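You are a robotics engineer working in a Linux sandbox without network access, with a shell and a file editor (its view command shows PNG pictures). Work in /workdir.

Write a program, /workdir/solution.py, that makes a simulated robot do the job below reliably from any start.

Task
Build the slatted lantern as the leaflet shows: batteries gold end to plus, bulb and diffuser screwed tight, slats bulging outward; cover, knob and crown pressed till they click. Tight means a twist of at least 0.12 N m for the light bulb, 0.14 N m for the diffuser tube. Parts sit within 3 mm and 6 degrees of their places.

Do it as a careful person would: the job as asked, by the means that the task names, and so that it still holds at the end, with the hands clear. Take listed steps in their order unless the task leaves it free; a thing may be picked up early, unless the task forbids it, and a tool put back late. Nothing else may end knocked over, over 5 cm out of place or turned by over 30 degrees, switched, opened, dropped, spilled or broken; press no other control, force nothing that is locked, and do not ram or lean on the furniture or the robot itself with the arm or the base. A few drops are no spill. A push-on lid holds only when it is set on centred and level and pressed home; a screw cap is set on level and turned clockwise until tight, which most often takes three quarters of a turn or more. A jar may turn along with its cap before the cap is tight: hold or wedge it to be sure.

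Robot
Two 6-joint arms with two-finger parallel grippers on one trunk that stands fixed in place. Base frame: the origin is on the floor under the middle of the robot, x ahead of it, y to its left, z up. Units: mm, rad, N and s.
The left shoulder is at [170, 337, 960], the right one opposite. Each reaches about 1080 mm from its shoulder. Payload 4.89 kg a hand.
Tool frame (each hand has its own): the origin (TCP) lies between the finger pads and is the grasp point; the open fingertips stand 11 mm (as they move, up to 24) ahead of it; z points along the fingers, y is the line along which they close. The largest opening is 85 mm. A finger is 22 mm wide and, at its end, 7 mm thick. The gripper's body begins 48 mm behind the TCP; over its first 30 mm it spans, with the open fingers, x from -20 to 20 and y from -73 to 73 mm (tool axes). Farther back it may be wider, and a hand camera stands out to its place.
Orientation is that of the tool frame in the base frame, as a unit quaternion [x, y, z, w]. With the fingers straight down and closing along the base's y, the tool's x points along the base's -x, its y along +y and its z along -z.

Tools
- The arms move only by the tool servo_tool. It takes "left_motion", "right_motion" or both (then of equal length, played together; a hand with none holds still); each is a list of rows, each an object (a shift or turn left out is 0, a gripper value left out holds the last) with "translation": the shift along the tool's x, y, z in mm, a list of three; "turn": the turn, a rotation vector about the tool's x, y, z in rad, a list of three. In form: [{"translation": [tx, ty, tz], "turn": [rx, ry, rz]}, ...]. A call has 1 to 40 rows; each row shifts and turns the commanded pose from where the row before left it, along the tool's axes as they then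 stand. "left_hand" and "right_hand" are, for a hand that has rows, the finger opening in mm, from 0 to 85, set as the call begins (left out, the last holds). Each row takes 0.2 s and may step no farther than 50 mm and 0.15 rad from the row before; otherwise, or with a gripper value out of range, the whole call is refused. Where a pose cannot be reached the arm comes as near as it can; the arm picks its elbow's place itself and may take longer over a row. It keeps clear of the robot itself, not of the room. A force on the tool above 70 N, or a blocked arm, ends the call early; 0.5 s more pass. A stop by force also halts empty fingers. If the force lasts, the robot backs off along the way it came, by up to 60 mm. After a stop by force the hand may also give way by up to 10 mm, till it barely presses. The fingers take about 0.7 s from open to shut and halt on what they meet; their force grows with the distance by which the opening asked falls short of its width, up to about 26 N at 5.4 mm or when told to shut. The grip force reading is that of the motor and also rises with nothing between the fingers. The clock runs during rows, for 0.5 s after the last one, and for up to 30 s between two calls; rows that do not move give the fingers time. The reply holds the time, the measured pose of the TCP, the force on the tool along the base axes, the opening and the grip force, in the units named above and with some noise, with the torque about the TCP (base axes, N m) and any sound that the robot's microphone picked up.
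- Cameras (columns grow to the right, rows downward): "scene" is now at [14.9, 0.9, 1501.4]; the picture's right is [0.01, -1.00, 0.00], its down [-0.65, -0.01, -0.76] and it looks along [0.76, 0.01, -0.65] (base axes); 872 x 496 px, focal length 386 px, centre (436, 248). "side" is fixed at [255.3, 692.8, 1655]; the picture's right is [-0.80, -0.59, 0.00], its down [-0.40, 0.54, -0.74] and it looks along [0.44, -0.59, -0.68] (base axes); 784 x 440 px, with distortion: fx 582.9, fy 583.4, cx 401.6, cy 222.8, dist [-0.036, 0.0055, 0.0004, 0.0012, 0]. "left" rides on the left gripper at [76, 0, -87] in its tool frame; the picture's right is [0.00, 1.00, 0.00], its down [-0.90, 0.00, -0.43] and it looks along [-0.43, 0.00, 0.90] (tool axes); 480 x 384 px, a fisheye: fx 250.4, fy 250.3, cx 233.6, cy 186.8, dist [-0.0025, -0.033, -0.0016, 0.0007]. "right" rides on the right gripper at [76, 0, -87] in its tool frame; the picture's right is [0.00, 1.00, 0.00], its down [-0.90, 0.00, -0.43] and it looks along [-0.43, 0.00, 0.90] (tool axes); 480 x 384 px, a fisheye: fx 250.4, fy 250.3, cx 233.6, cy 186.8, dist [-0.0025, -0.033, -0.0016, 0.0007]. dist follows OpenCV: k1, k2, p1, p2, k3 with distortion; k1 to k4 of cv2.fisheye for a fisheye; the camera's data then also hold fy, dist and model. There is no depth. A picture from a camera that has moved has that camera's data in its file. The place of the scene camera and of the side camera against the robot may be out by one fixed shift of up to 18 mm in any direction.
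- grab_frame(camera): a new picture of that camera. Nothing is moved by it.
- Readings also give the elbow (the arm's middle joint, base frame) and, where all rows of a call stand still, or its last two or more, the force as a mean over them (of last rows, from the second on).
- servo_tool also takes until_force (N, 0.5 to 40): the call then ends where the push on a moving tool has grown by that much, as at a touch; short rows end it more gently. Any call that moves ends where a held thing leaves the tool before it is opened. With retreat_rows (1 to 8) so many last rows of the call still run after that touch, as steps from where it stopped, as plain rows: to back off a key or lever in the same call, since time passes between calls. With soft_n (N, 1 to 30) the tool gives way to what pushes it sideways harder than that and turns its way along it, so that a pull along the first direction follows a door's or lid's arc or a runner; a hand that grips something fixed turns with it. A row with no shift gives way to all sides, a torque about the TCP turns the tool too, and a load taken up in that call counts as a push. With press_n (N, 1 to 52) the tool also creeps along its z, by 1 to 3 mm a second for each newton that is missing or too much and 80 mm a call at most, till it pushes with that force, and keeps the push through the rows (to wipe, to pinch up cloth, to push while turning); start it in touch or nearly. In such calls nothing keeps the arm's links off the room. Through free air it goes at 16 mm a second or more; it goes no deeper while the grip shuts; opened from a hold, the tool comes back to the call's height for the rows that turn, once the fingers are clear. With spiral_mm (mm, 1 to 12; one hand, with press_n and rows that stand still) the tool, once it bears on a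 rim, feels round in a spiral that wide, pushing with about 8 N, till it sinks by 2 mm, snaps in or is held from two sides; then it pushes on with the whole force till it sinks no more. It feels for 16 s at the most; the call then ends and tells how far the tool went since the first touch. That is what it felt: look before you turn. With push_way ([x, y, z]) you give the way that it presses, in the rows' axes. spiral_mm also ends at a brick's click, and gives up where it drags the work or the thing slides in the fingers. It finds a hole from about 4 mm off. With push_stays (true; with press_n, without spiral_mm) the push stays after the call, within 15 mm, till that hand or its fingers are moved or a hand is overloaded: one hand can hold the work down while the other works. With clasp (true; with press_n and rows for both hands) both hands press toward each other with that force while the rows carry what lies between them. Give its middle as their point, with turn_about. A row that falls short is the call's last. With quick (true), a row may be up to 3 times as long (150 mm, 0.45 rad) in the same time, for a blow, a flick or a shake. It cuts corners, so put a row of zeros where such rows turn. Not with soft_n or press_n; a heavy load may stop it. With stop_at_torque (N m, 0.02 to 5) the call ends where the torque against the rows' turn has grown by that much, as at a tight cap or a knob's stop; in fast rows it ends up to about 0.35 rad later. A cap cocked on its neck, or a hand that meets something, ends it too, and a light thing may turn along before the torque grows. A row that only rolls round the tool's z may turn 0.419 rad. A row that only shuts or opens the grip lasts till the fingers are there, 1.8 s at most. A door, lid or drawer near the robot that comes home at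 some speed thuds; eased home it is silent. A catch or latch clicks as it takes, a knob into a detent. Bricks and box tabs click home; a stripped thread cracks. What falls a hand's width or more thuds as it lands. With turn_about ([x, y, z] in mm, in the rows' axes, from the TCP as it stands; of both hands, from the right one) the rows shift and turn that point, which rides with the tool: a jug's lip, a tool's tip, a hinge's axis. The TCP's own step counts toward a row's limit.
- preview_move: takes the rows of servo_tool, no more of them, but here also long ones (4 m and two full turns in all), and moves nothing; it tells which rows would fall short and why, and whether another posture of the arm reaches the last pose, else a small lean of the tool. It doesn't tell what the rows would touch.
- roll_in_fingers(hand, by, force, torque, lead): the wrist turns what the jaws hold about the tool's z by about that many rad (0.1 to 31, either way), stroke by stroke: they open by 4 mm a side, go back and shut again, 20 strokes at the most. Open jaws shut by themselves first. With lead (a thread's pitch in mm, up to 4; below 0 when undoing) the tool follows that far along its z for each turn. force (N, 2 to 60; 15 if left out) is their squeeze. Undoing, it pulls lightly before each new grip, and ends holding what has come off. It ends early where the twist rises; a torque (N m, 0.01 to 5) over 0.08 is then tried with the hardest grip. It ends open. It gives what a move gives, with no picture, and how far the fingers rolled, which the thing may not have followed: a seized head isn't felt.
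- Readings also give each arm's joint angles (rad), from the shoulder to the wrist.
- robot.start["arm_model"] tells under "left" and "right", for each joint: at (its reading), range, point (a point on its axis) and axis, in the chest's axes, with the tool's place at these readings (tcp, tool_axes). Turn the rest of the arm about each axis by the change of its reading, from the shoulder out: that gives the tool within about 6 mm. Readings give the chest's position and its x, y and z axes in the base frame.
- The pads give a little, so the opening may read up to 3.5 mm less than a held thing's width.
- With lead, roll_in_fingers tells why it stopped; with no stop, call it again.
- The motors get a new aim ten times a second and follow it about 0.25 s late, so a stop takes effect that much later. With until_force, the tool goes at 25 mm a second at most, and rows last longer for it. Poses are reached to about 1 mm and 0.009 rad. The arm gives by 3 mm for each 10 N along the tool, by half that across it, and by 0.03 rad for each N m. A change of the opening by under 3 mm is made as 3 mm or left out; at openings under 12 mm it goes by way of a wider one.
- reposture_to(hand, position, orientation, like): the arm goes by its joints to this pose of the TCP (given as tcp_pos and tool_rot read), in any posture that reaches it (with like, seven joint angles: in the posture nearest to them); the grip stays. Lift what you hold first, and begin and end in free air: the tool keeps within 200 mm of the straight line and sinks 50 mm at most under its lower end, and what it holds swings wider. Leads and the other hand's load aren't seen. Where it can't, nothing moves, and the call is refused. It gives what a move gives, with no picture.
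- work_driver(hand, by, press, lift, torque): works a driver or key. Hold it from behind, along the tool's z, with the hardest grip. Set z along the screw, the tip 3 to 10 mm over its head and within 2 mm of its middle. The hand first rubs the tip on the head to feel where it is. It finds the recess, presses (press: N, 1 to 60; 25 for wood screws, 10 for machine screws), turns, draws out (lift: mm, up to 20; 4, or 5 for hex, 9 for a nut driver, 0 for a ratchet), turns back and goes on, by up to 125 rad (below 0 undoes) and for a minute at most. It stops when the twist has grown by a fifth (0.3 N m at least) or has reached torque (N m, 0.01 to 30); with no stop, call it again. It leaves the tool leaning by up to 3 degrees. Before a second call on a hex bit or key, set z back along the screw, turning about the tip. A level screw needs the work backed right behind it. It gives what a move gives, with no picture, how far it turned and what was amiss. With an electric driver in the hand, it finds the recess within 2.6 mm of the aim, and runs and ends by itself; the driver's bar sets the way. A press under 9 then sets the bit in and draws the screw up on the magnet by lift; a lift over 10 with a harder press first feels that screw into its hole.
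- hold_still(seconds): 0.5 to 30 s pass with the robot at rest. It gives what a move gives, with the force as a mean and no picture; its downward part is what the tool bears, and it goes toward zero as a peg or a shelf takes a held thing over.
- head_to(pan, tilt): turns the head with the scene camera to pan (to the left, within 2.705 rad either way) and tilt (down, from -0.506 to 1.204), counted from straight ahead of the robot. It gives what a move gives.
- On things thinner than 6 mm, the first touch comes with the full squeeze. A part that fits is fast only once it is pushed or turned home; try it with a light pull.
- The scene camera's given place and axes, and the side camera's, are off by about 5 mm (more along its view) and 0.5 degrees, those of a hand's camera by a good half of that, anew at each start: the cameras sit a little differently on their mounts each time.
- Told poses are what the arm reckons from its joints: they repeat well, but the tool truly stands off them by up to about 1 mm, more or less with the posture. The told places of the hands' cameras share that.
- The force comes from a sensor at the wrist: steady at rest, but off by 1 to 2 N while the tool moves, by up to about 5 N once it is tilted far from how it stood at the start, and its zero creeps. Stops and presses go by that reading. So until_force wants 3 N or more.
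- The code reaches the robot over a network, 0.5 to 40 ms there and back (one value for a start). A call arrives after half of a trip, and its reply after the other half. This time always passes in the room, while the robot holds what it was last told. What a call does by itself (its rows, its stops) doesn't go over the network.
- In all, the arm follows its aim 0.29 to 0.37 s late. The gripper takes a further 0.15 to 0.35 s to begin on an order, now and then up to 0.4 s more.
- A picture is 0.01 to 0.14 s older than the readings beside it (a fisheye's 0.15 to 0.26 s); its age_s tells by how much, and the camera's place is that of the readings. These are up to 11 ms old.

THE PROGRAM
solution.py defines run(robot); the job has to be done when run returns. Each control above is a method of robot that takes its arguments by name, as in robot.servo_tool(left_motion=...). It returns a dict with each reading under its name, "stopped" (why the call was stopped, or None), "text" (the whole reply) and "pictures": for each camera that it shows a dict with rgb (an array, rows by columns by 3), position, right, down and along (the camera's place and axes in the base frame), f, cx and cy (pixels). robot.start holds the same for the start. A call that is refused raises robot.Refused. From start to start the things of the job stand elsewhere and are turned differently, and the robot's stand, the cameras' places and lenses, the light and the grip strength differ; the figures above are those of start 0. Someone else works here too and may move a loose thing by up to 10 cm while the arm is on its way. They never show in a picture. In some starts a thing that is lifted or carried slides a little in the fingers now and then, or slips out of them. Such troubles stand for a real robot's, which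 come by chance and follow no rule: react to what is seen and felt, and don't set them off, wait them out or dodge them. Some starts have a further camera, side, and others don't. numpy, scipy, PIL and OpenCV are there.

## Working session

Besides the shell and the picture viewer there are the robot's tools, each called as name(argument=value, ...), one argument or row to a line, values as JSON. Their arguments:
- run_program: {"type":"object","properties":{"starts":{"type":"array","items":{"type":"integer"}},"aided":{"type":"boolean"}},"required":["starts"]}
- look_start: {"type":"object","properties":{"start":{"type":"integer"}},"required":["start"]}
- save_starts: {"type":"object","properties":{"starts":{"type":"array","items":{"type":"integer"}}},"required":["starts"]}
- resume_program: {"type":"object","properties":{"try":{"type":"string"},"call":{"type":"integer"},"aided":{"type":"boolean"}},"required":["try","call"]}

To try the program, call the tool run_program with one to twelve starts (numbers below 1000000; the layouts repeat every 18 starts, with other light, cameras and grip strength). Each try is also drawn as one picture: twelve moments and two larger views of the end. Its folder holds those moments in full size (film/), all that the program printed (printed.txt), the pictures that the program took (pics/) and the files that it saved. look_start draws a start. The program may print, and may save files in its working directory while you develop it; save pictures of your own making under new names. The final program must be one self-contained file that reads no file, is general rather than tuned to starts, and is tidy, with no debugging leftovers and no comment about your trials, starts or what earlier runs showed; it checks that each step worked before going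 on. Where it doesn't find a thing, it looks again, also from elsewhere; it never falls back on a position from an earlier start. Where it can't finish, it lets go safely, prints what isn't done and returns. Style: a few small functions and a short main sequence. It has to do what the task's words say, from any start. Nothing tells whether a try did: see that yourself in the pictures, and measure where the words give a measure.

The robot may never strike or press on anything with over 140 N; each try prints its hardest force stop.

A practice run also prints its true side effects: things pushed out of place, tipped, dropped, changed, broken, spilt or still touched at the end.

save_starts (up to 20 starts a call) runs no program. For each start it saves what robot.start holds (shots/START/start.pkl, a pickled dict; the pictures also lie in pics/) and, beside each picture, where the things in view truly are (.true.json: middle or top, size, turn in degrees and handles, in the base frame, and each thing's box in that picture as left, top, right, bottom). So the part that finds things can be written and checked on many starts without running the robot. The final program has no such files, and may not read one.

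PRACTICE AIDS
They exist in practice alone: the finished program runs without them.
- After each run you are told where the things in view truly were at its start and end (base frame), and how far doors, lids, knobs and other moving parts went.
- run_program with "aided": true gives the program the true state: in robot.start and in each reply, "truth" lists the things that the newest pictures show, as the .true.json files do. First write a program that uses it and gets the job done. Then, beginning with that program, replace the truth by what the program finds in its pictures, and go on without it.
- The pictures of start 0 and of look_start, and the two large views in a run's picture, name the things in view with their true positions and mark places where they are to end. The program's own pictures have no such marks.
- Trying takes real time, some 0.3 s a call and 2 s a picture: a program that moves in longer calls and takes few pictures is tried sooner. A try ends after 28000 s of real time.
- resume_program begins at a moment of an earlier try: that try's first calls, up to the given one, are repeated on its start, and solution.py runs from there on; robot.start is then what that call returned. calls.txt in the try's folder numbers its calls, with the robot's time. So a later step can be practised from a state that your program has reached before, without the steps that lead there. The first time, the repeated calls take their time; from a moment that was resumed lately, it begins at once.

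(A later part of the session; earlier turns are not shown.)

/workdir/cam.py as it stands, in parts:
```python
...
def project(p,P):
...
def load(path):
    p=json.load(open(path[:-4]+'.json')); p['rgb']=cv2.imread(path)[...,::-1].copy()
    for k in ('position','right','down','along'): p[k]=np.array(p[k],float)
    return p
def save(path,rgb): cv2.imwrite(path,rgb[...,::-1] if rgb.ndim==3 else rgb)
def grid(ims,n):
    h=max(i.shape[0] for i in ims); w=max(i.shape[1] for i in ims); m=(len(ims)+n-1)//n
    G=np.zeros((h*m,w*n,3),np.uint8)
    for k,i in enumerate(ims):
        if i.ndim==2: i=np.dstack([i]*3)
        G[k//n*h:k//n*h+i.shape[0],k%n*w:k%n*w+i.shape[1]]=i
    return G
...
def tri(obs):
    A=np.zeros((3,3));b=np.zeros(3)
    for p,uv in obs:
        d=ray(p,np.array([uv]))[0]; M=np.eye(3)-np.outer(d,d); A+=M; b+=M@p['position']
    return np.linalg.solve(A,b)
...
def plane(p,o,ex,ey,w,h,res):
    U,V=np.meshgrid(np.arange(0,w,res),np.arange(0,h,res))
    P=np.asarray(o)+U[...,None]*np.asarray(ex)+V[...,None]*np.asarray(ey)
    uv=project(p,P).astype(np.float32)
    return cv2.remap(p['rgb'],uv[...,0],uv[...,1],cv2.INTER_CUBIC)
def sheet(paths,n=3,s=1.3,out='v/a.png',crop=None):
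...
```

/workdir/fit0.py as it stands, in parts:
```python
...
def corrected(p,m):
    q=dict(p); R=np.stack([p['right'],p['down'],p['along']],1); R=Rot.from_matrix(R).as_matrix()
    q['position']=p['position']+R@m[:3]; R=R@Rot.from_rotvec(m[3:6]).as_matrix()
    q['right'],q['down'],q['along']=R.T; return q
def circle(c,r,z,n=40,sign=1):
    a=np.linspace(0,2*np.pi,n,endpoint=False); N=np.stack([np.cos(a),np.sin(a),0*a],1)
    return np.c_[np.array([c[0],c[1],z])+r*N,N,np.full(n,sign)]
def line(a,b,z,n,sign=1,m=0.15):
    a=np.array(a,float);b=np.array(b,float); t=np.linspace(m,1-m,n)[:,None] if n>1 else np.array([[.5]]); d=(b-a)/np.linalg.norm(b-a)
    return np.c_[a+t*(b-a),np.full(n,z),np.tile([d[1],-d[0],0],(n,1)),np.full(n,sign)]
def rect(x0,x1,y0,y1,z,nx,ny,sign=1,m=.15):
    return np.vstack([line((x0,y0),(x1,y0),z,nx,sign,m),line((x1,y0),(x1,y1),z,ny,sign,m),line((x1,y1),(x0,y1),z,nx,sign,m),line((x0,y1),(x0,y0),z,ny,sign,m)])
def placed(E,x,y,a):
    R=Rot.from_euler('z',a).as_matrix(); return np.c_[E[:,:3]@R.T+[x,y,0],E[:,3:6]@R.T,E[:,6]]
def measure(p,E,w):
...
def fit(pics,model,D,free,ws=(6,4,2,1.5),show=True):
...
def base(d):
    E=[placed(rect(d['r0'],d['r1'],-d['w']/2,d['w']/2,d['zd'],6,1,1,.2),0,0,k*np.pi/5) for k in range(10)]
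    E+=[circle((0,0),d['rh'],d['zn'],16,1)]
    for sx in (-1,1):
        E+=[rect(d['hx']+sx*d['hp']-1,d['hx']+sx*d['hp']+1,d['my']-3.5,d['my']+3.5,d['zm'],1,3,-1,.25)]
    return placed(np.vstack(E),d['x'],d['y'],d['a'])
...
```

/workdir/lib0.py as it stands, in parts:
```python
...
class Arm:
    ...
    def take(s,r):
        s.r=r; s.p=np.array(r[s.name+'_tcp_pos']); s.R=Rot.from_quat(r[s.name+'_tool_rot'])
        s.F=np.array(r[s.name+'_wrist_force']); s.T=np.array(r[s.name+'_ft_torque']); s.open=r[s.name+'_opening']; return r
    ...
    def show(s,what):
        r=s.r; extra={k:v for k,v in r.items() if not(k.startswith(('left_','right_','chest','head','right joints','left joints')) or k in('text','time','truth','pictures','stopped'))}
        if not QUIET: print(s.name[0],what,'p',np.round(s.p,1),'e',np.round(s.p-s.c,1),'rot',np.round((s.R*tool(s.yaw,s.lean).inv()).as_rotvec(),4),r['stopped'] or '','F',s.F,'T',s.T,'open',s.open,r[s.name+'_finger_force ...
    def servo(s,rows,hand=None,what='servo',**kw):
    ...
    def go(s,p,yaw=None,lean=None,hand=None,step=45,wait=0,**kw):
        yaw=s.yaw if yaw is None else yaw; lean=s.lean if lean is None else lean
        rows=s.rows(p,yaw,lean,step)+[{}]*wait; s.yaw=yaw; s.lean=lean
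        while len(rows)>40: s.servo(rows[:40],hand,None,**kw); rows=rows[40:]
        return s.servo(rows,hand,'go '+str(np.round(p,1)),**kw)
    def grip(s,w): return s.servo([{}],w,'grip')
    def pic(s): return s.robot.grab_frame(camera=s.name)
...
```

View /workdir/v/a.png

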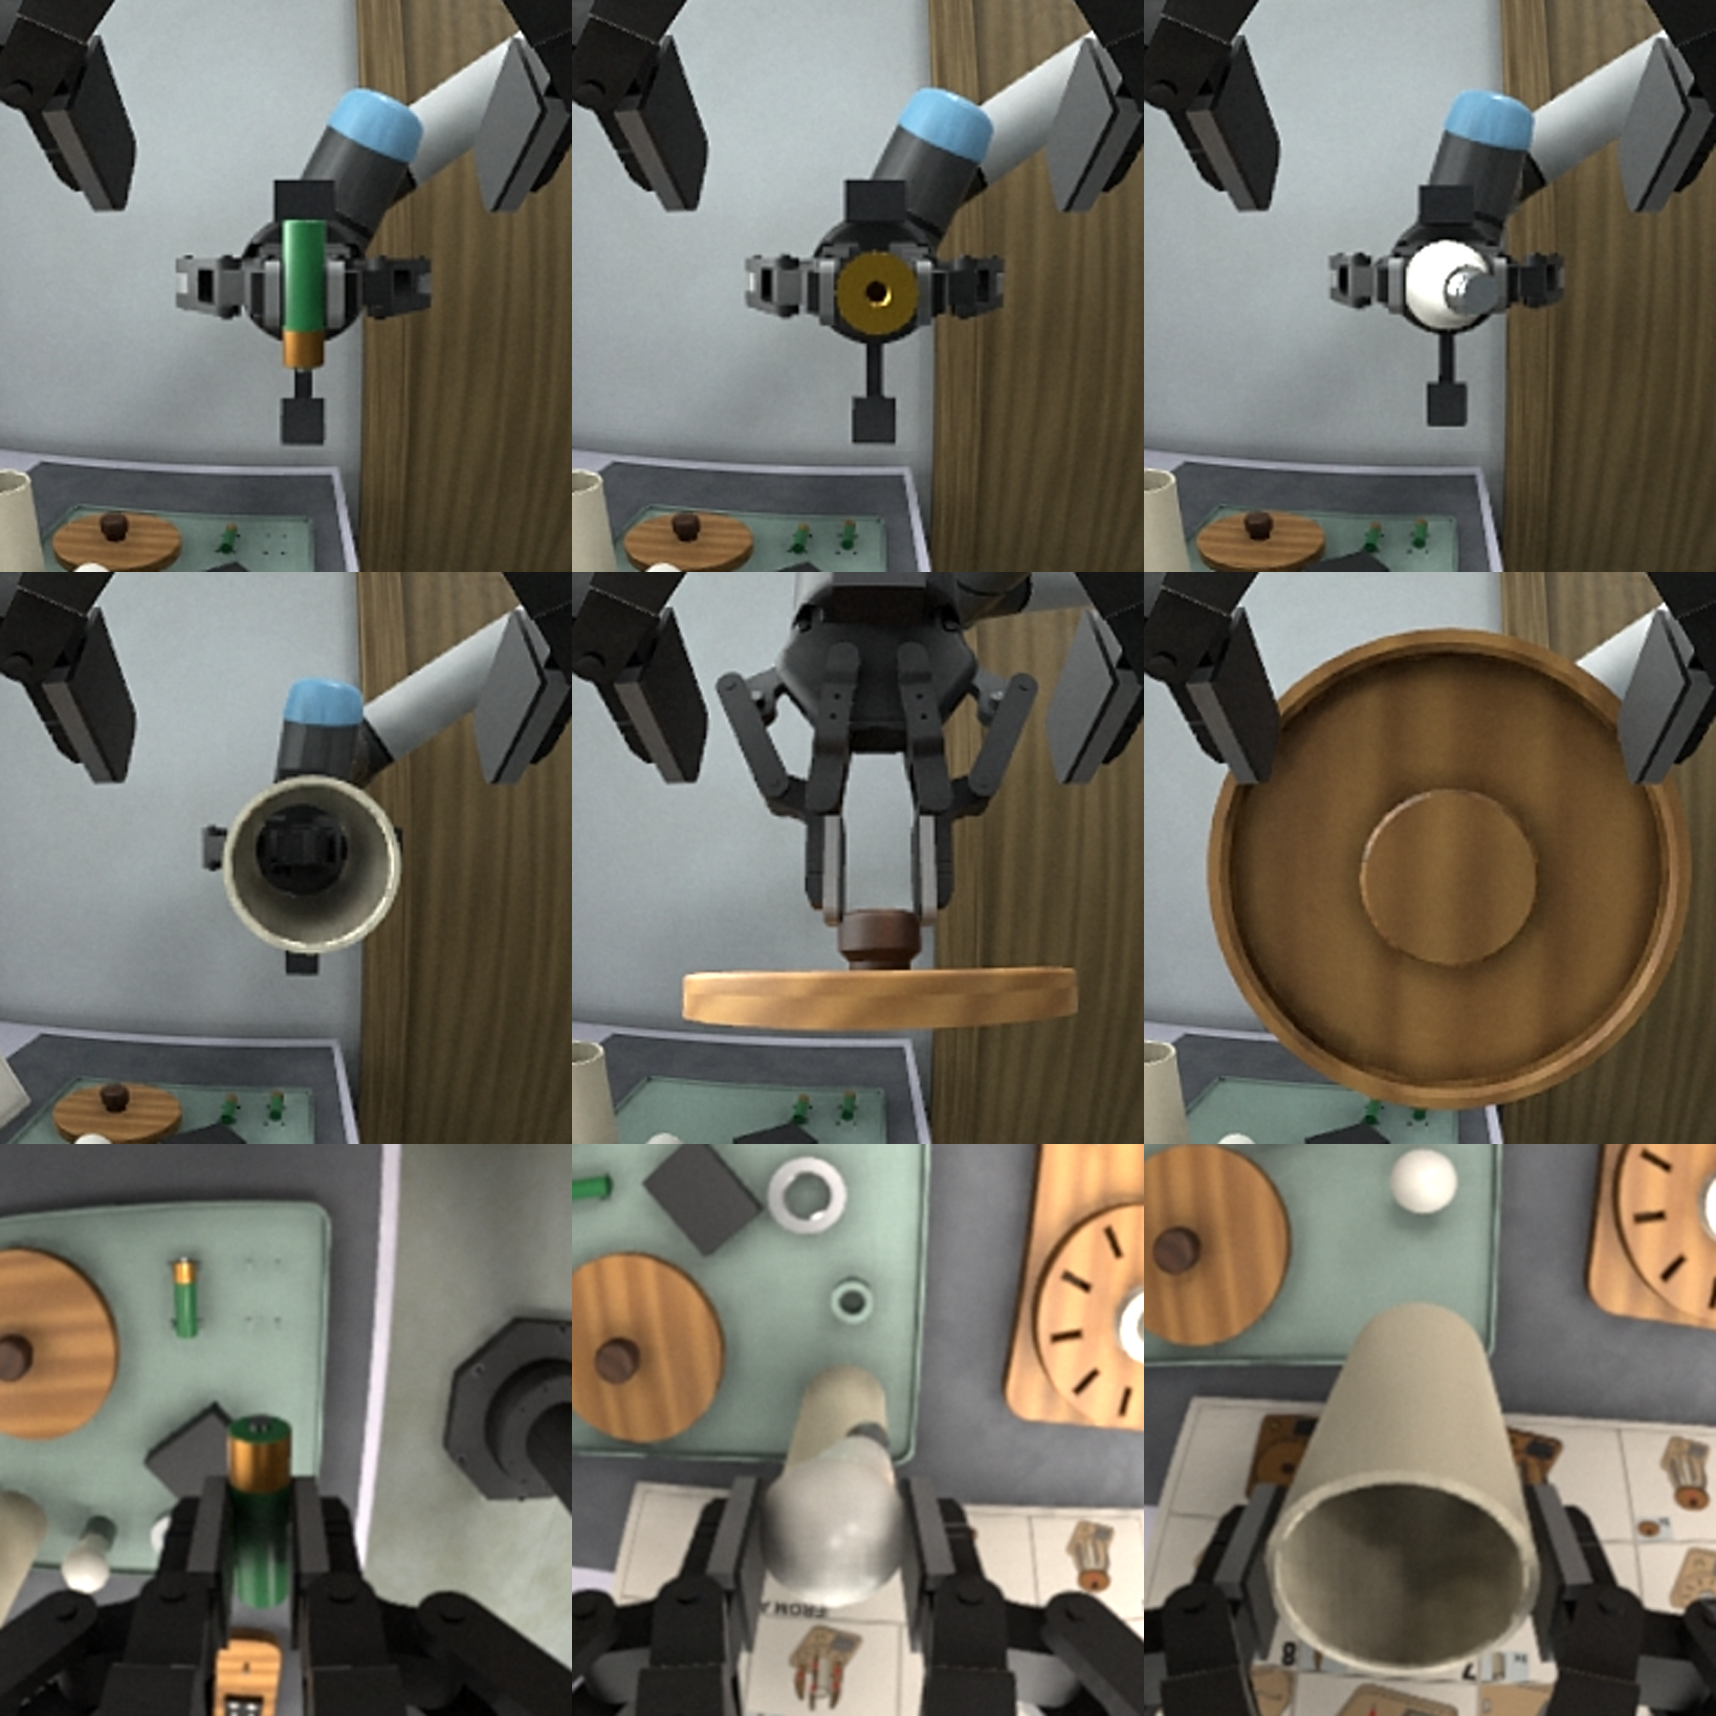

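```bash
cd /workdir
cat > t1.py <<'E'
from fit0 import *
pics=[load(f'runs/004_start1/pics/{n:03d}_right.png') for n in (20,22,25,27,30,32,35,37,40,44)]
pics+=[load(f'runs/005_start1/pics/{n:03d}_right.png') for n in (5,7,9,12,14,16,19,21)]
D=pickle.load(open('D2.pkl','rb'))
D,m=fit(pics,base,D,list(D),(3,2,1.5,1.5))
def per(pics,D,m):
  for p in pics:
    q=corrected(p,m)
    E=base(D); u,n,ok=measure(q,E,2); r=((u-project(q,E[:,:3]))*n).sum(1)
    s=least_squares(lambda t:(r-n@t)[ok],[0,0],loss='cauchy',f_scale=.3); print(ok.sum(),s.x.round(2),np.median(abs(s.fun)).round(2),end=' | ')
  print()
per(pics,D,m)
pickle.dump(D,open('D3.pkl','wb'))
def more(d):
    E=[circle((0,0),d['rc'],d['zc'],40,-1),circle((0,0),d['rd'],d['zd'],60,0),circle((0,0),d['rn'],d['zn'],20,0),circle((d['sx'],d['sy']),d['sr'],d['sz'],12,-1)]
    for sx in (-1,1):
        E+=[rect(d['hx']+sx*d['hp']-1,d['hx']+sx*d['hp']+1,d['py']+1.5,d['py']+4.5,d['zm'],1,2,-1,.35)[[1,2,4,5]],rect(d['hx']+sx*d['hp']+1.5,d['hx']+sx*d['hp']+4.5,d['py']-1,d['py']+1,d['zm'],2,1,-1,.35)[[0,1,3,4]]]
    return placed(np.vstack(E),d['x'],d['y'],d['a'])
X=dict(rc=25,zc=790,rd=75,rn=13.5,sx=-109,sy=-52.5,sr=3,sz=775,py=19)
D2,m=fit(pics,more,dict(D,**X),list(X),(4,3,2,1.5))
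res=.125
R=Rot.from_euler('z',D['a']).as_matrix(); ims=[]
for i,z in ((17,763.5),(17,772),(16,763.5),(16,772)):
    im=plane(corrected(pics[i],m),np.array([D['x'],D['y'],z])+R@[-70,90,0],R@[0,-1,0],R@[-1,0,0],110,80,res)
    im=np.clip(im*1.7,0,255).astype(np.uint8)
    for k in range(0,110,10): cv2.line(im,(int(k/res),0),(int(k/res),640),(0,130,0),1); cv2.putText(im,str(90-k),(int(k/res),12),0,.4,(255,255,255),1)
    for k in range(0,80,10): cv2.line(im,(0,int(k/res)),(880,int(k/res)),(0,130,0),1); cv2.putText(im,str(-70-k),(0,int(k/res)),0,.4,(255,255,255),1)
    ims.append(im); print(R.T@(corrected(pics[i],m)['position']-[D['x'],D['y'],0]))
save('v/a.png',grid(ims,2))
E
python3 t1.py
```

```text
n 2923 mad 0.227 {'x': 758.9, 'y': -42.85, 'a': -0.0634, 'r0': 46.43, 'r1': 67.24, 'w': 5.68, 'zd': 777.4, 'rh': 7.03, 'zn': 807.44, 'hx': -108.85, 'hp': 8.85, 'my': 36.99, 'zm': 763.14, 'm0': 2.08, 'm1': 0.82, 'm2': -1.56, 'm3': -0.0021, 'm4': 0.0056, 'm5': -0.0045}
172 [0.05 0.13] 0.17 | 172 [-0.02 -0.05] 0.26 | 161 [0.14 0.05] 0.23 | 172 [-0.04 -0.23] 0.2 | 172 [0.09 0.11] 0.25 | 164 [-0.12  0.21] 0.24 | 172 [0.2  0.12] 0.19 | 172 [-0.17  0.08] 0.24 | 151 [-0.57 -1.43] 0.36 | 146 [ 0.21 -0.16] 0.21 | 172 [-0.1  -0.12] 0.15 | 165 [-0.01  0.05] 0.19 | 171 [0.12 0.06] 0.19 | 172 [0.01 0.04] 0.16 | 164 [ 0.12 -0.05] 0.2 | 172 [0.06 0.  ] 0.2 | 170 [-0.14 -0.06] 0.2 | 140 [0.03 0.19] 0.29 | 
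n 2248 mad 0.306 {'rc': 23.82, 'zc': 789.8, 'rd': 75.03, 'rn': 13.07, 'sx': -108.65, 'sy': -50.16, 'sr': 2.23, 'sz': 772.93, 'py': 19.26}
[-146.38825573   15.07840685  904.16675629]
[-146.38825573   15.07840685  904.16675629]
[-135.01303767   -7.84639722  928.9663649 ]
[-135.01303767   -7.84639722  928.9663649 ]
```

View /workdir/v/a.png

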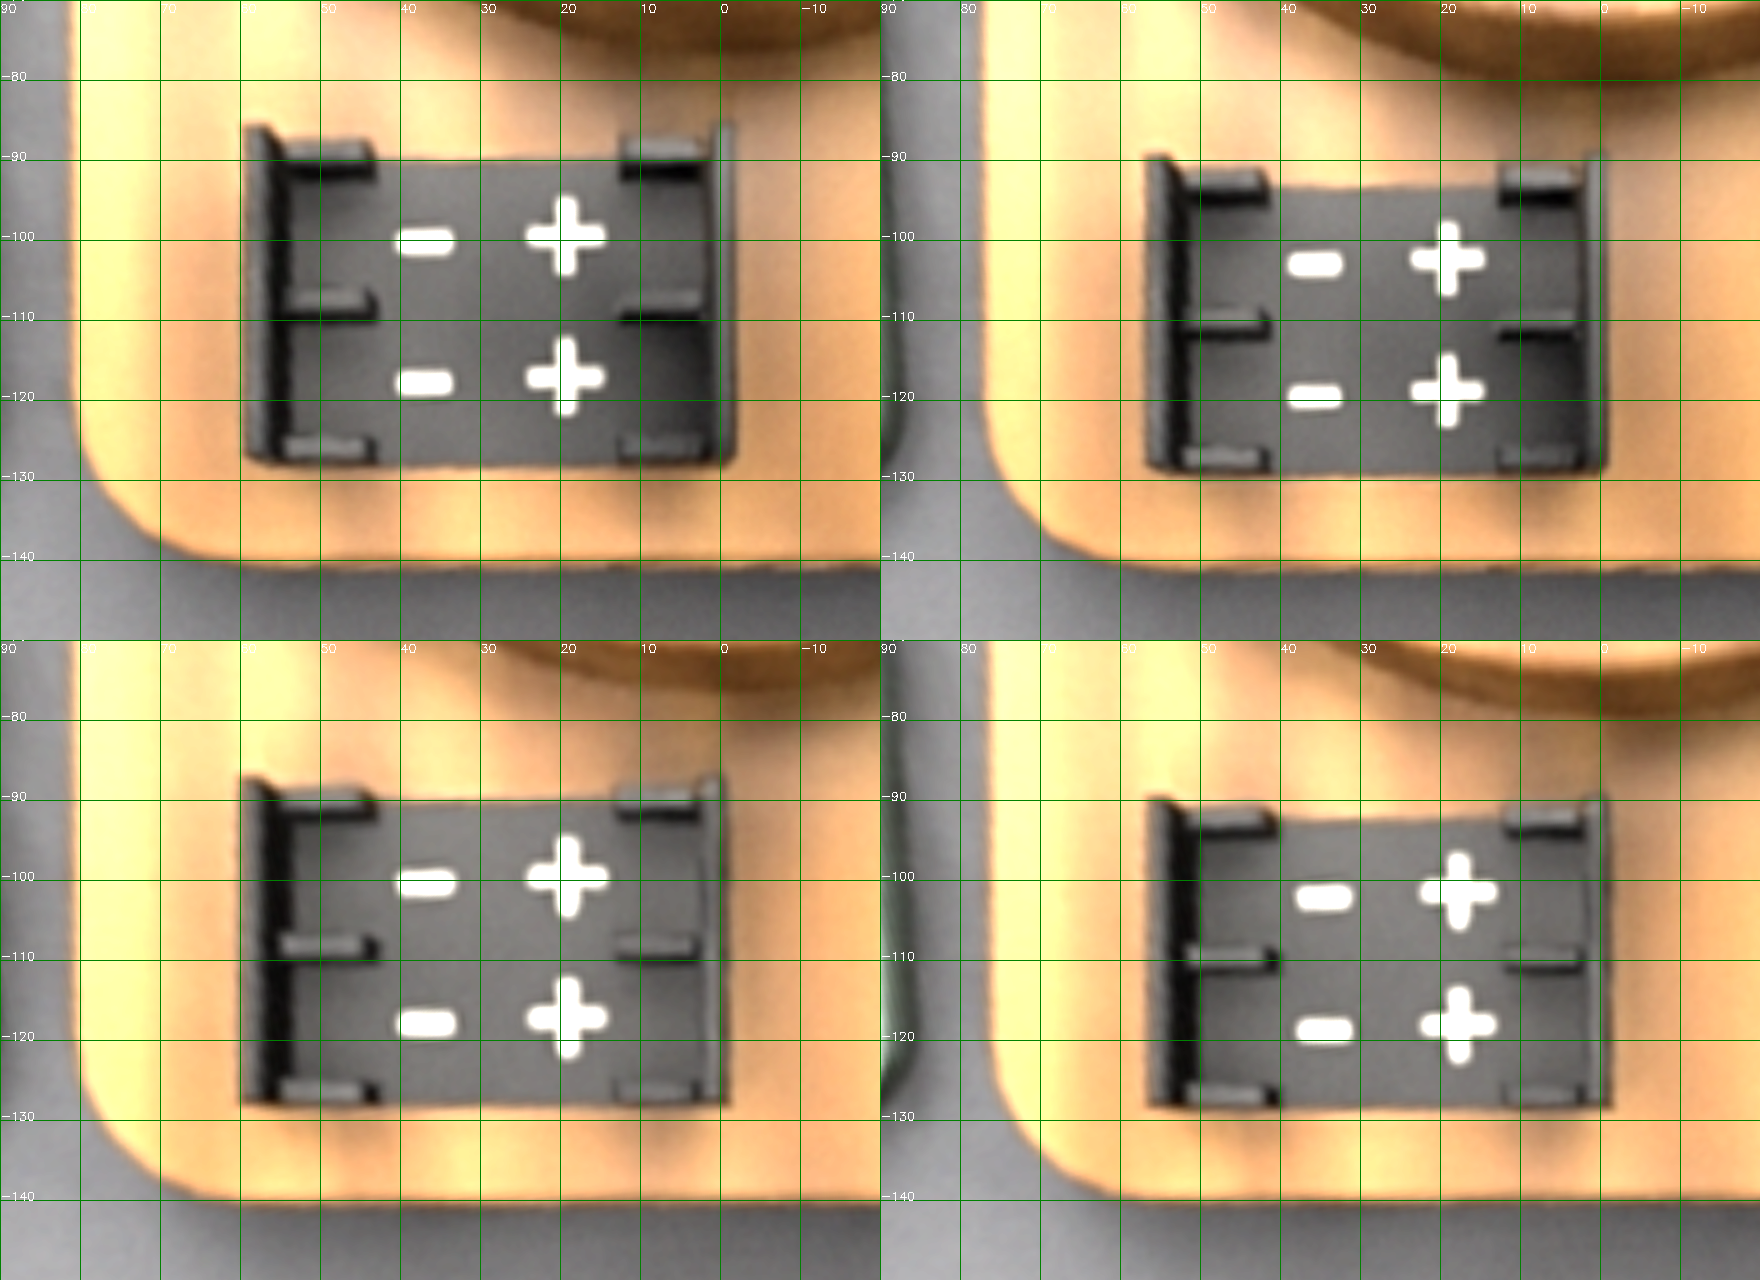

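```bash
cd /workdir
cat > t1.py <<'E'
from fit0 import *
D=pickle.load(open('D3.pkl','rb')); m=np.array([D['m%d'%i] for i in range(6)])
pics=[load(f'runs/004_start1/pics/{n:03d}_left.png') for n in (93,95,97,100,102,105,107)]
M=['m%d'%i for i in range(6)]
DL=dict(D,**{k:0 for k in M})
DL,ml=fit(pics,base,DL,M,(7,6,4,3))
DL,ml=fit(pics,base,DL,M+['x','y','a'],(3,2,1.5,1.5))
pickle.dump(DL,open('D3L.pkl','wb'))
pics=[load(f'runs/005_start1/pics/{n:03d}_right.png') for n in (25,27,29)]+[load(f'runs/004_start1/pics/{n:03d}_right.png') for n in (59,61,63)]
for name,g,sg in (('tube',(836,-230,874,28.5),-1),('crown',(797,-384,758,69),0),('crownknob',(797,-384,782,14),1),('ring',(693,-230,757,23.5),-1),('knob',(630,-230,761,12),0)):
    print(name,end=' ')
    fit(pics,lambda d:circle((d['X'],d['Y']),d['R'],d['Z'],60,sg),dict(D,X=g[0],Y=g[1],Z=g[2],R=g[3]),['X','Y','Z','R'],(6,4,2,1.5))
# bulb sphere
obs=[]
for p in pics[:3]+pics[4:]:
    q=corrected(p,m); c=np.array([761,-230,796.])
    for it in range(4):
        v=c-q['position']; dist=np.linalg.norm(v); v/=dist; a=np.cross(v,[0,1,0]); a/=np.linalg.norm(a); b=np.cross(v,a)
        t=np.linspace(0,2*np.pi,40,endpoint=False); N=np.outer(np.cos(t),a)+np.outer(np.sin(t),b)
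        s=np.arange(13,21,.1); P=c+N[:,None]*s[None,:,None]; u=project(q,P); g=map_coordinates(q['rgb'].astype(float).mean(2),[u[...,1],u[...,0]],order=1)
        d=g[:,:-8]-g[:,8:]; r=s[4:-4][d.argmax(1)]
        x=least_squares(lambda x:r-x[0]*np.cos(t)-x[1]*np.sin(t)-x[2],[0,0,17],loss='cauchy',f_scale=.3).x; c=c+x[0]*a+x[1]*b
    obs.append((q,project(q,c))); print(x.round(2),end='')
print(tri(obs))
E
python3 t1.py
```

```text
n 1193 mad 0.542 {'m0': 3.25, 'm1': -0.35, 'm2': -8.28, 'm3': -0.0062, 'm4': -0.0053, 'm5': -0.0003}
n 1179 mad 0.254 {'m0': 1.64, 'm1': 0.73, 'm2': -8.48, 'm3': 0.0001, 'm4': -0.0002, 'm5': -0.0013, 'x': 757.92, 'y': -43.2, 'a': -0.0621}
tube n 250 mad 0.122 {'X': 835.74, 'Y': -234.58, 'Z': 874.07, 'R': 28.13}
crown n 193 mad 0.226 {'X': 796.68, 'Y': -384.87, 'Z': 757.76, 'R': 68.6}
crownknob n 262 mad 0.215 {'X': 795.95, 'Y': -384.34, 'Z': 780.82, 'R': 15.01}
ring n 355 mad 0.125 {'X': 693.97, 'Y': -229.66, 'Z': 757.1, 'R': 23.75}
knob n 207 mad 0.104 {'X': 630.81, 'Y': -229.67, 'Z': 761.19, 'R': 11.09}
[0.00e+00 1.00e-02 1.74e+01][-0.   0.  17.4][4.000e-02 1.000e-02 1.777e+01][ 1.000e-02 -1.000e-02  1.761e+01][2.000e-02 1.000e-02 1.746e+01][ 761.01055192 -229.65690589  795.70548138]
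```

```bash
cd /workdir; python3 - <<'E'
s=open('lib0.py').read()
s=s.replace("""        rows=s.rows(p,yaw,lean,step)+""","""        if np.linalg.norm(s.p-s.c)>2.5 and np.linalg.norm(s.F)<4 or (s.R.inv()*s.C).magnitude()>.02: s.c=s.p.copy(); s.C=s.R; print('resync')
        rows=s.rows(p,yaw,lean,step)+""")
s=s.replace("    def grip(s,w)","""    def down(s,d,force,step=2,**kw):
        n=int(np.ceil(d/step)); v=s.C.inv().apply([0,0,-d/n]).tolist()
        return s.servo([dict(translation=v)]*n,None,f'down {d} {force}N',until_force=force,**kw)
    def up(s,d,**kw): return s.go(s.c+[0,0,d],**kw)
    def call(s,f,**kw):
        r=s.take(getattr(s.robot,f)(hand=s.name,**kw)); s.c=s.p.copy(); s.C=s.R; s.show(f+str(kw)); return r
    def grip(s,w)""")
open('lib0.py','w').write(s)
E
cat lib0.py > solution.py; cat >> solution.py <<'E'
A=-0.0634
def B(u,v,z): return np.array([758.9+u*np.cos(A)-v*np.sin(A),-42.85+u*np.sin(A)+v*np.cos(A),z])
def tr(r,names): print('   truth',[(t['name'][-7:],t['centre'],t['yaw'],t['tilt']) for t in r['truth'] if any(n in t['name'] for n in names)])
def pick(R,p,yaw,w,top=850):
    R.go([p[0],p[1],top],yaw,0,hand=w); R.go(np.array(p)+[0,0,15]); R.go(p,step=8,wait=2); R.grip(0); R.up(20,step=8); R.go([p[0],p[1],top])
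def run(robot):
    L=Arm(robot,'left'); R=Arm(robot,'right')
    L.go([500,450,1100])
    for p,u in (([679.7,-413.7,773],-100),([629.7,-413.7,773],-117.7)):
        print('BATTERY')
        pick(R,p,np.pi/2,30)
        R.go(B(u,28,850),np.pi/2+A); R.go(B(u,28,808),wait=3); R.pic()
        R.down(22,6); R.pic(); R.grip(19); R.up(40,wait=3); tr(R.pic(),['batt','base'])
    R.grip(0); R.go(B(-117.7,28,808)); R.down(14,12); R.up(40,wait=3); tr(R.pic(),['batt','base'])
    print('KNOB')
    pick(R,[630.8,-229.7,774],0,42)
    R.go(B(-108.65,-50.16,850),A); R.go(B(-108.65,-50.16,808),wait=3); R.pic()
    R.down(22,4); R.down(15,10); R.down(15,15); R.pic(); R.grip(40); R.up(50,wait=3); tr(R.pic(),['knob','base'])
    print('COVER')
    pick(R,[674.7,-303.7,775],np.radians(38),62)
    R.go(B(-108.85,28,850),np.pi/2+A); R.go(B(-108.85,28,815),wait=3); R.pic()
    R.down(28,4); R.down(15,10); R.down(15,15); R.pic(); R.grip(52); R.up(50,wait=3); tr(R.pic(),['cover','base'])
    print('RING')
    pick(R,[694,-229.7,769.5],0,64)
    R.go(B(0,0,870),0); R.go(B(0,0,840),wait=3); R.pic()
    R.down(30,4); R.down(5,8); R.pic(); R.grip(60); R.up(50,wait=3); tr(R.pic(),['ring','base'])
    print('BULB')
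    R.go([730,-200,920])
    pick(R,[761,-229.7,803],0,50,920)
    R.go(B(0,0,920),-1.5); R.go(B(0,0,873),wait=3); R.pic()
    R.down(30,4); R.pic()
    for k in range(3):
        R.servo([dict(turn=[0,0,.14])]*0+[{}]*3,what='hold')
    R.go(R.c,yaw=-2.5,press_n=5,stop_at_torque=.15); R.pic()
    R.call('roll_in_fingers',by=12,force=20,torque=.15,lead=2.8); R.pic()
E
```

```text
(no output)
```

run_program(
  starts=[1],
  aided=true,
)

```text
start 1: the program ran to its end; ended at 152 s after 100 calls; force stops 0; side effects: sl bulb on the floor; picture: runs/006_start1/film.png
truly, at the start (base frame, mm): lantern base middle [730.0, -42.0, 773.0], turned -94.0 degrees; pale slat middle [779.0, 277.0, 816.0], turned 180.0 degrees; dark slat middle [779.0, 147.0, 816.0], turned -180.0 degrees; pale slat middle [779.0, 235.0, 816.0], turned -180.0 degrees; dark slat middle [779.0, 103.0, 816.0], turned -180.0 degrees; pale slat middle [779.0, 191.0, 816.0], turned -180.0 degrees; dark slat middle [679.0, 277.0, 816.0], turned 180.0 degrees; pale slat middle [679.0, 189.0, 816.0], turned 180.0 degrees; dark slat middle [679.0, 235.0, 816.0], turned -180.0 degrees; pale slat middle [679.0, 103.0, 816.0], turned -180.0 degrees; dark slat middle [679.0, 145.0, 816.0], turned 180.0 degrees; reflector ring middle [693.0, -230.0, 750.0], turned -90.0 degrees; lantern battery middle [679.0, -414.0, 751.0], turned -90.0 degrees; lantern battery middle [629.0, -414.0, 751.0], turned -90.0 degrees; battery cover middle [674.0, -304.0, 754.0], turned 38.0 degrees; dimmer knob middle [630.0, -230.0, 752.0], turned -90.0 degrees
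truly, at the end (base frame, mm): lantern base middle [730.0, -42.0, 773.0], turned -93.0 degrees; pale slat middle [779.0, 277.0, 816.0], turned 180.0 degrees; dark slat middle [779.0, 147.0, 816.0], turned -180.0 degrees; pale slat middle [779.0, 235.0, 816.0], turned -180.0 degrees; dark slat middle [779.0, 103.0, 816.0], turned -180.0 degrees; pale slat middle [779.0, 191.0, 816.0], turned -180.0 degrees; dark slat middle [679.0, 277.0, 816.0], turned 180.0 degrees; pale slat middle [679.0, 189.0, 816.0], turned 180.0 degrees; dark slat middle [679.0, 235.0, 816.0], turned -180.0 degrees; pale slat middle [679.0, 103.0, 816.0], turned -180.0 degrees; dark slat middle [679.0, 145.0, 816.0], turned 180.0 degrees; reflector ring middle [758.0, -44.0, 794.0], turned -92.0 degrees; lantern battery middle [660.0, -9.0, 769.0], turned -93.0 degrees; lantern battery middle [642.0, -8.0, 768.0], turned -92.0 degrees; battery cover middle [650.0, -6.0, 776.0], turned 86.0 degrees; dimmer knob middle [646.0, -87.0, 770.0], turned -92.0 degrees
  -0.1  0.8] rot [ 0.    -0.004  0.006]  F [ 0.2  1.1 -0.5] T [-0.17  0.05  0.01] open 50.0 0.0 t 113.2 
r go [ 761.  -229.7  818. ] p [ 762.  -229.8  819.3] e [ 1.  -0.1  1.3] rot [ 0.    -0.004  0.006]  F [0.  0.4 0.6] T [-0.05 -0.02  0.02] open 50.0 0.0 t 114.5 
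r go [ 761.  -229.7  803. ] p [ 762.  -229.8  804.2] e [ 1.  -0.1  1.2] rot [ 0.    -0.004  0.006]  F [-0.3  0.7  0.8] T [-0.11 -0.05 -0.01] open 50.0 0.1 t 115.9 
r grip p [ 762.1 -229.7  804.5] e [1.1 0.  1.5] rot [ 0.    -0.006  0.006]  F [-0.2  1.   1.3] T [-0.08 -0.04  0.  ] open 34.9 32.7 t 117.9 
r go [ 761.  -229.7  823. ] p [ 761.8 -229.7  823.8] e [0.8 0.  0.8] rot [ 0.    -0.004  0.006]  F [ 0.4  0.4 -0.3] T [-0.03  0.07 -0.02] open 34.9 32.4 t 119.2 
r go [ 761.  -229.7  920. ] p [ 761.9 -229.6  920.9] e [0.9 0.1 0.9] rot [ 0.    -0.004  0.006]  F [ 0.  -0.1 -0.8] T [ 0.03 -0.01 -0.04] open 34.9 32.8 t 120.4 
r go [758.9 -42.8 920. ] p [759.4 -42.6 920.3] e [0.5 0.2 0.3] rot [0.0042 0.0016 0.0042]  F [ 0.1 -0.3  0. ] T [0.03 0.   0.  ] open 34.4 33.2 t 123.3 
r go [758.9 -42.8 873. ] p [759.2 -42.3 873.6] e [0.3 0.6 0.6] rot [0.0042 0.0016 0.0055]  F [0.  0.5 0.4] T [-0.08 -0.01  0.01] open 34.4 33.3 t 125.0 
r down 30 4N p [759.3 -42.  863. ] e [0. 0. 0.] rot [0.0055 0.003  0.0055] stopped in row 8 (right hand): the force on the tool changed by as much as was asked; the commanded pose now lies on the row's line, as far along as the tool got F [0.4 0.1 1. ] T [0.   0.05 0.01] open 34.4 32.5 t 127.1 {'stopped in row 8 (right hand)': "the force on the tool changed by as much as was asked; the commanded pose now lies on the row's line, as far along as the tool got"}
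r hold p [759.3 -42.  863. ] e [0. 0. 0.] rot [0.0042 0.0016 0.0055]  F [0.3 0.4 0.5] T [-0.05  0.05  0.02] open 34.4 32.7 t 128.4 
r hold p [759.3 -42.  863. ] e [0. 0. 0.] rot [0.0042 0.0016 0.0055]  F [0.3 0.7 0.2] T [-0.09  0.06  0.02] open 34.4 32.7 t 129.6 
r hold p [759.3 -42.  863. ] e [0. 0. 0.] rot [0.0042 0.0016 0.0055]  F [0.9 0.4 0.4] T [-0.04  0.14  0.02] open 34.4 32.7 t 130.9 
r go [759.3 -42.  863. ] p [759.8 -42.2 863. ] e [0. 0. 0.] rot [-0.0025 -0.0051 -0.005 ]  F [-0.6  0.   3.8] T [0.04 0.04 0.  ] open 34.4 33.0 t 133.2 
r roll_in_fingers{'by': 12, 'force': 20, 'torque': 0.15, 'lead': 2.8} p [759.8 -42.5 859.2] e [0. 0. 0.] rot [-2.0000e-03  1.5900e-02  3.1327e+00] the grip shut on nothing F [0.  0.3 0.2] T [ 0.    0.01 -0.01] open 0.0 24.0 t 151.6 {'heard': 'thud', 'fingers rolled': 0.0, 'strokes': 0}
```

```bash
cd /workdir; d=$(ls -d runs/*|tail -1); grep -vE "^r go|^l go" $d/printed.txt | sed -E 's/rot \[[^]]*\]//; s/ +/ /g' | cut -c1-420; tail -3 $d/printed.txt; ls $d/pics | grep png | tr '\n' ' '
```

```text
BATTERY
r grip p [ 679.8 -414.4 773. ] e [ 0.1 -0.7 0. ] F [0.6 0.3 0.2] T [-0.04 0.09 0.01] open 14.1 33.3 t 9.0 
r down 22 6N p [660.3 -8. 792.2] e [0. 0. 0.] stopped in row 10 (right hand): the force on the tool changed by as much as was asked; the commanded pose now lies on the row's line, as far along as the tool got F [ 0.9 1.1 -3.2] T [0.04 0.02 0. ] open 13.7 33.2 t 19.9 {'stopped in row 10 (right hand)': "the force on the tool changed by as much as was asked; the commanded pose now lies on the row's line, as far along as
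r grip p [660.3 -8.1 794.5] e [ 0. -0.1 2.3] F [0.3 1. 0. ] T [-0.14 0.05 -0.03] open 18.9 0.1 t 21.2 
 truth [('rn base', [730.0, -42.0, 773.0], -94.0, 0), ('battery', [660.0, -9.0, 770.0], -93.0, 10), ('battery', [629.0, -414.0, 751.0], -90.0, 9), ('y cover', [674.0, -304.0, 754.0], 38.0, 0)]
BATTERY
resync
r grip p [ 629.7 -413.4 773. ] e [-0. 0.3 0. ] F [0. 0.4 0. ] T [-0.04 0.01 -0.02] open 14.1 32.7 t 29.2 
r down 22 6N p [641.5 -6.8 795.3] e [0. 0. 0.] stopped in row 9 (right hand): the force on the tool changed by as much as was asked; the commanded pose now lies on the row's line, as far along as the tool got F [0.5 0.5 0.9] T [-0.02 0.05 0.01] open 14.1 33.1 t 39.9 {'heard': 'snap', 'stopped in row 9 (right hand)': "the force on the tool changed by as much as was asked; the commanded pose now lies on the row's line,
r grip p [641.9 -7.6 796.2] e [ 0.4 -0.8 0.9] F [-1.4 1.5 1.3] T [-0.01 0.07 0. ] open 18.9 0.1 t 41.2 
 truth [('rn base', [730.0, -42.0, 773.0], -93.0, 0), ('battery', [660.0, -9.0, 769.0], -93.0, 21), ('battery', [641.0, -8.0, 773.0], -93.0, 17), ('y cover', [674.0, -304.0, 754.0], 38.0, 0)]
r grip p [642.2 -7.8 835.5] e [ 0.7 -1. 0.2] F [ 0.5 0.6 -0.6] T [-0.07 0.07 -0.03] open 0.0 26.8 t 44.0 
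r down 14 12N p [644. -8.4 799.1] e [0. 0. 0.] F [-1.8 -0.9 10.2] T [-0.1 0.09 0.01] open 0.0 26.9 t 46.9 {'heard': 'snap'}
 truth [('rn base', [730.0, -42.0, 773.0], -93.0, 0), ('battery', [660.0, -9.0, 769.0], -93.0, 21), ('battery', [642.0, -8.0, 768.0], -92.0, 19), ('y cover', [674.0, -304.0, 754.0], 38.0, 0)]
KNOB
resync
r grip p [ 630.1 -229.4 773.3] e [-0.7 0.3 -0.7] F [-0.1 0.7 0.5] T [-0.1 -0.01 -0.01] open 24.8 32.7 t 56.0 
r down 22 4N p [647.1 -85.9 801.3] e [0. 0. 0.] stopped in row 6 (right hand): the force on the tool changed by as much as was asked; the commanded pose now lies on the row's line, as far along as the tool got F [ 0.4 -0.1 1.1] T [0.01 0.05 0.01] open 24.8 32.7 t 63.0 {'stopped in row 6 (right hand)': "the force on the tool changed by as much as was asked; the commanded pose now lies on the row's line, as far along a
r down 15 10N p [647. -85.9 801.2] e [0. 0. 0.] stopped in row 4 (right hand): the force on the tool changed by as much as was asked; the commanded pose now lies on the row's line, as far along as the tool got F [0.6 0.2 0.7] T [-0.02 0.05 0.01] open 24.8 32.9 t 64.4 {'stopped in row 4 (right hand)': "the force on the tool changed by as much as was asked; the commanded pose now lies on the row's line, as far along as
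r down 15 15N p [648.3 -86. 797.8] e [0. 0. 0.] stopped in row 7 (right hand): the force on the tool changed by as much as was asked; the commanded pose now lies on the row's line, as far along as the tool got F [ 1.6 -0.7 0.1] T [-0.11 0.03 -0.01] open 24.8 32.7 t 66.4 {'stopped in row 7 (right hand)': "the force on the tool changed by as much as was asked; the commanded pose now lies on the row's line, as far along
r grip p [647.3 -85.8 798. ] e [-1. 0.2 0.2] F [ 0.4 0.2 -0.2] T [-0.04 0.06 -0.01] open 39.9 0.0 t 67.7 
 truth [('rn base', [730.0, -42.0, 773.0], -93.0, 0), ('er knob', [648.0, -86.0, 777.0], -101.0, 20)]
COVER
r grip p [ 673.6 -303.7 775.1] e [-1.1 0. 0.1] F [0.2 0.2 0.1] T [0.01 0.02 0.01] open 45.6 32.9 t 75.7 
r down 28 4N p [651.2 -7.7 803.1] e [0. 0. 0.] stopped in row 9 (right hand): the force on the tool changed by as much as was asked; the commanded pose now lies on the row's line, as far along as the tool got F [0.2 0.7 1.2] T [-0.1 0.02 -0.02] open 45.6 32.2 t 84.2 {'stopped in row 9 (right hand)': "the force on the tool changed by as much as was asked; the commanded pose now lies on the row's line, as far along as 
r down 15 10N p [651.1 -7.5 802.1] e [0. 0. 0.] stopped in row 5 (right hand): the force on the tool changed by as much as was asked; the commanded pose now lies on the row's line, as far along as the tool got F [0. 0.2 0. ] T [-0.03 -0.01 -0.01] open 45.6 32.2 t 85.7 {'stopped in row 5 (right hand)': "the force on the tool changed by as much as was asked; the commanded pose now lies on the row's line, as far along a
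r down 15 15N p [651.2 -6.9 795.5] e [0. 0. 0.] stopped in row 8 (right hand): the force on the tool changed by as much as was asked; the commanded pose now lies on the row's line, as far along as the tool got F [0.2 1.7 0.7] T [ 0.01 -0.03 0. ] open 45.6 32.9 t 88.2 {'stopped in row 8 (right hand)': "the force on the tool changed by as much as was asked; the commanded pose now lies on the row's line, as far along as
r grip p [650.3 -7.9 795.6] e [-0.9 -1. 0.1] F [0. 0.4 0.5] T [-0.03 0.01 0.01] open 52.1 0.1 t 89.5 
 truth [('rn base', [730.0, -42.0, 773.0], -93.0, 0), ('y cover', [651.0, -7.0, 776.0], 87.0, 11)]
RING
r grip p [ 693.1 -230.3 770. ] e [-0.9 -0.6 0.5] F [0.4 0.4 0.7] T [-0.06 0.05 0. ] open 46.8 32.9 t 98.6 
r down 30 4N p [758.3 -43.8 831.4] e [0. 0. 0.] stopped in row 6 (right hand): the force on the tool changed by as much as was asked; the commanded pose now lies on the row's line, as far along as the tool got F [-0.4 0.7 0.5] T [-0.06 0.03 -0.01] open 46.8 33.5 t 105.9 {'stopped in row 6 (right hand)': "the force on the tool changed by as much as was asked; the commanded pose now lies on the row's line, as far along
r down 5 8N p [758.1 -43.6 825.8] e [0. 0. 0.] F [-1.1 0.6 0.5] T [-0.06 0.02 0. ] open 46.8 31.9 t 107.2 
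r grip p [758.3 -43.4 826.8] e [0.2 0.2 1. ] F [0.2 0.1 0. ] T [-0.03 0.02 -0.01] open 60.1 0.0 t 108.5 
 truth [('rn base', [730.0, -42.0, 773.0], -93.0, 0), ('or ring', [758.0, -44.0, 794.0], -92.0, 0)]
BULB
r grip p [ 762.1 -229.7 804.5] e [1.1 0. 1.5] F [-0.2 1. 1.3] T [-0.08 -0.04 0. ] open 34.9 32.7 t 117.9 
r down 30 4N p [759.3 -42. 863. ] e [0. 0. 0.] stopped in row 8 (right hand): the force on the tool changed by as much as was asked; the commanded pose now lies on the row's line, as far along as the tool got F [0.4 0.1 1. ] T [0. 0.05 0.01] open 34.4 32.5 t 127.1 {'stopped in row 8 (right hand)': "the force on the tool changed by as much as was asked; the commanded pose now lies on the row's line, as far along as th
r hold p [759.3 -42. 863. ] e [0. 0. 0.] F [0.3 0.4 0.5] T [-0.05 0.05 0.02] open 34.4 32.7 t 128.4 
r hold p [759.3 -42. 863. ] e [0. 0. 0.] F [0.3 0.7 0.2] T [-0.09 0.06 0.02] open 34.4 32.7 t 129.6 
r hold p [759.3 -42. 863. ] e [0. 0. 0.] F [0.9 0.4 0.4] T [-0.04 0.14 0.02] open 34.4 32.7 t 130.9 
r roll_in_fingers{'by': 12, 'force': 20, 'torque': 0.15, 'lead': 2.8} p [759.8 -42.5 859.2] e [0. 0. 0.] the grip shut on nothing F [0. 0.3 0.2] T [ 0. 0.01 -0.01] open 0.0 24.0 t 151.6 {'heard': 'thud', 'fingers rolled': 0.0, 'strokes': 0}
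r hold p [759.3 -42.  863. ] e [0. 0. 0.] rot [0.0042 0.0016 0.0055]  F [0.9 0.4 0.4] T [-0.04  0.14  0.02] open 34.4 32.7 t 130.9 
r go [759.3 -42.  863. ] p [759.8 -42.2 863. ] e [0. 0. 0.] rot [-0.0025 -0.0051 -0.005 ]  F [-0.6  0.   3.8] T [0.04 0.04 0.  ] open 34.4 33.0 t 133.2 
r roll_in_fingers{'by': 12, 'force': 20, 'torque': 0.15, 'lead': 2.8} p [759.8 -42.5 859.2] e [0. 0. 0.] rot [-2.0000e-03  1.5900e-02  3.1327e+00] the grip shut on nothing F [0.  0.3 0.2] T [ 0.    0.01 -0.01] open 0.0 24.0 t 151.6 {'heard': 'thud', 'fingers rolled': 0.0, 'strokes': 0}
000_left.png 000_right.png 000_scene.png 000_side.png 013_right.png 015_right.png 019_right.png 030_right.png 032_right.png 036_right.png 042_right.png 053_right.png 058_right.png 061_right.png 072_right.png 077_right.png 081_right.png 092_right.png 096_right.png 099_right.png 111_right.png 114_right.png 119_right.png 122_right.png 
```

```bash
cd /workdir; python3 -c "
from cam import *
d='runs/006_start1/pics/'
sheet([d+n+'_right.png' for n in ('013','032','036','042','053','061','072','081','092','111','114','119')],4,1.9,crop=(110,110,360,360))
"
```

```text
(no output)
```

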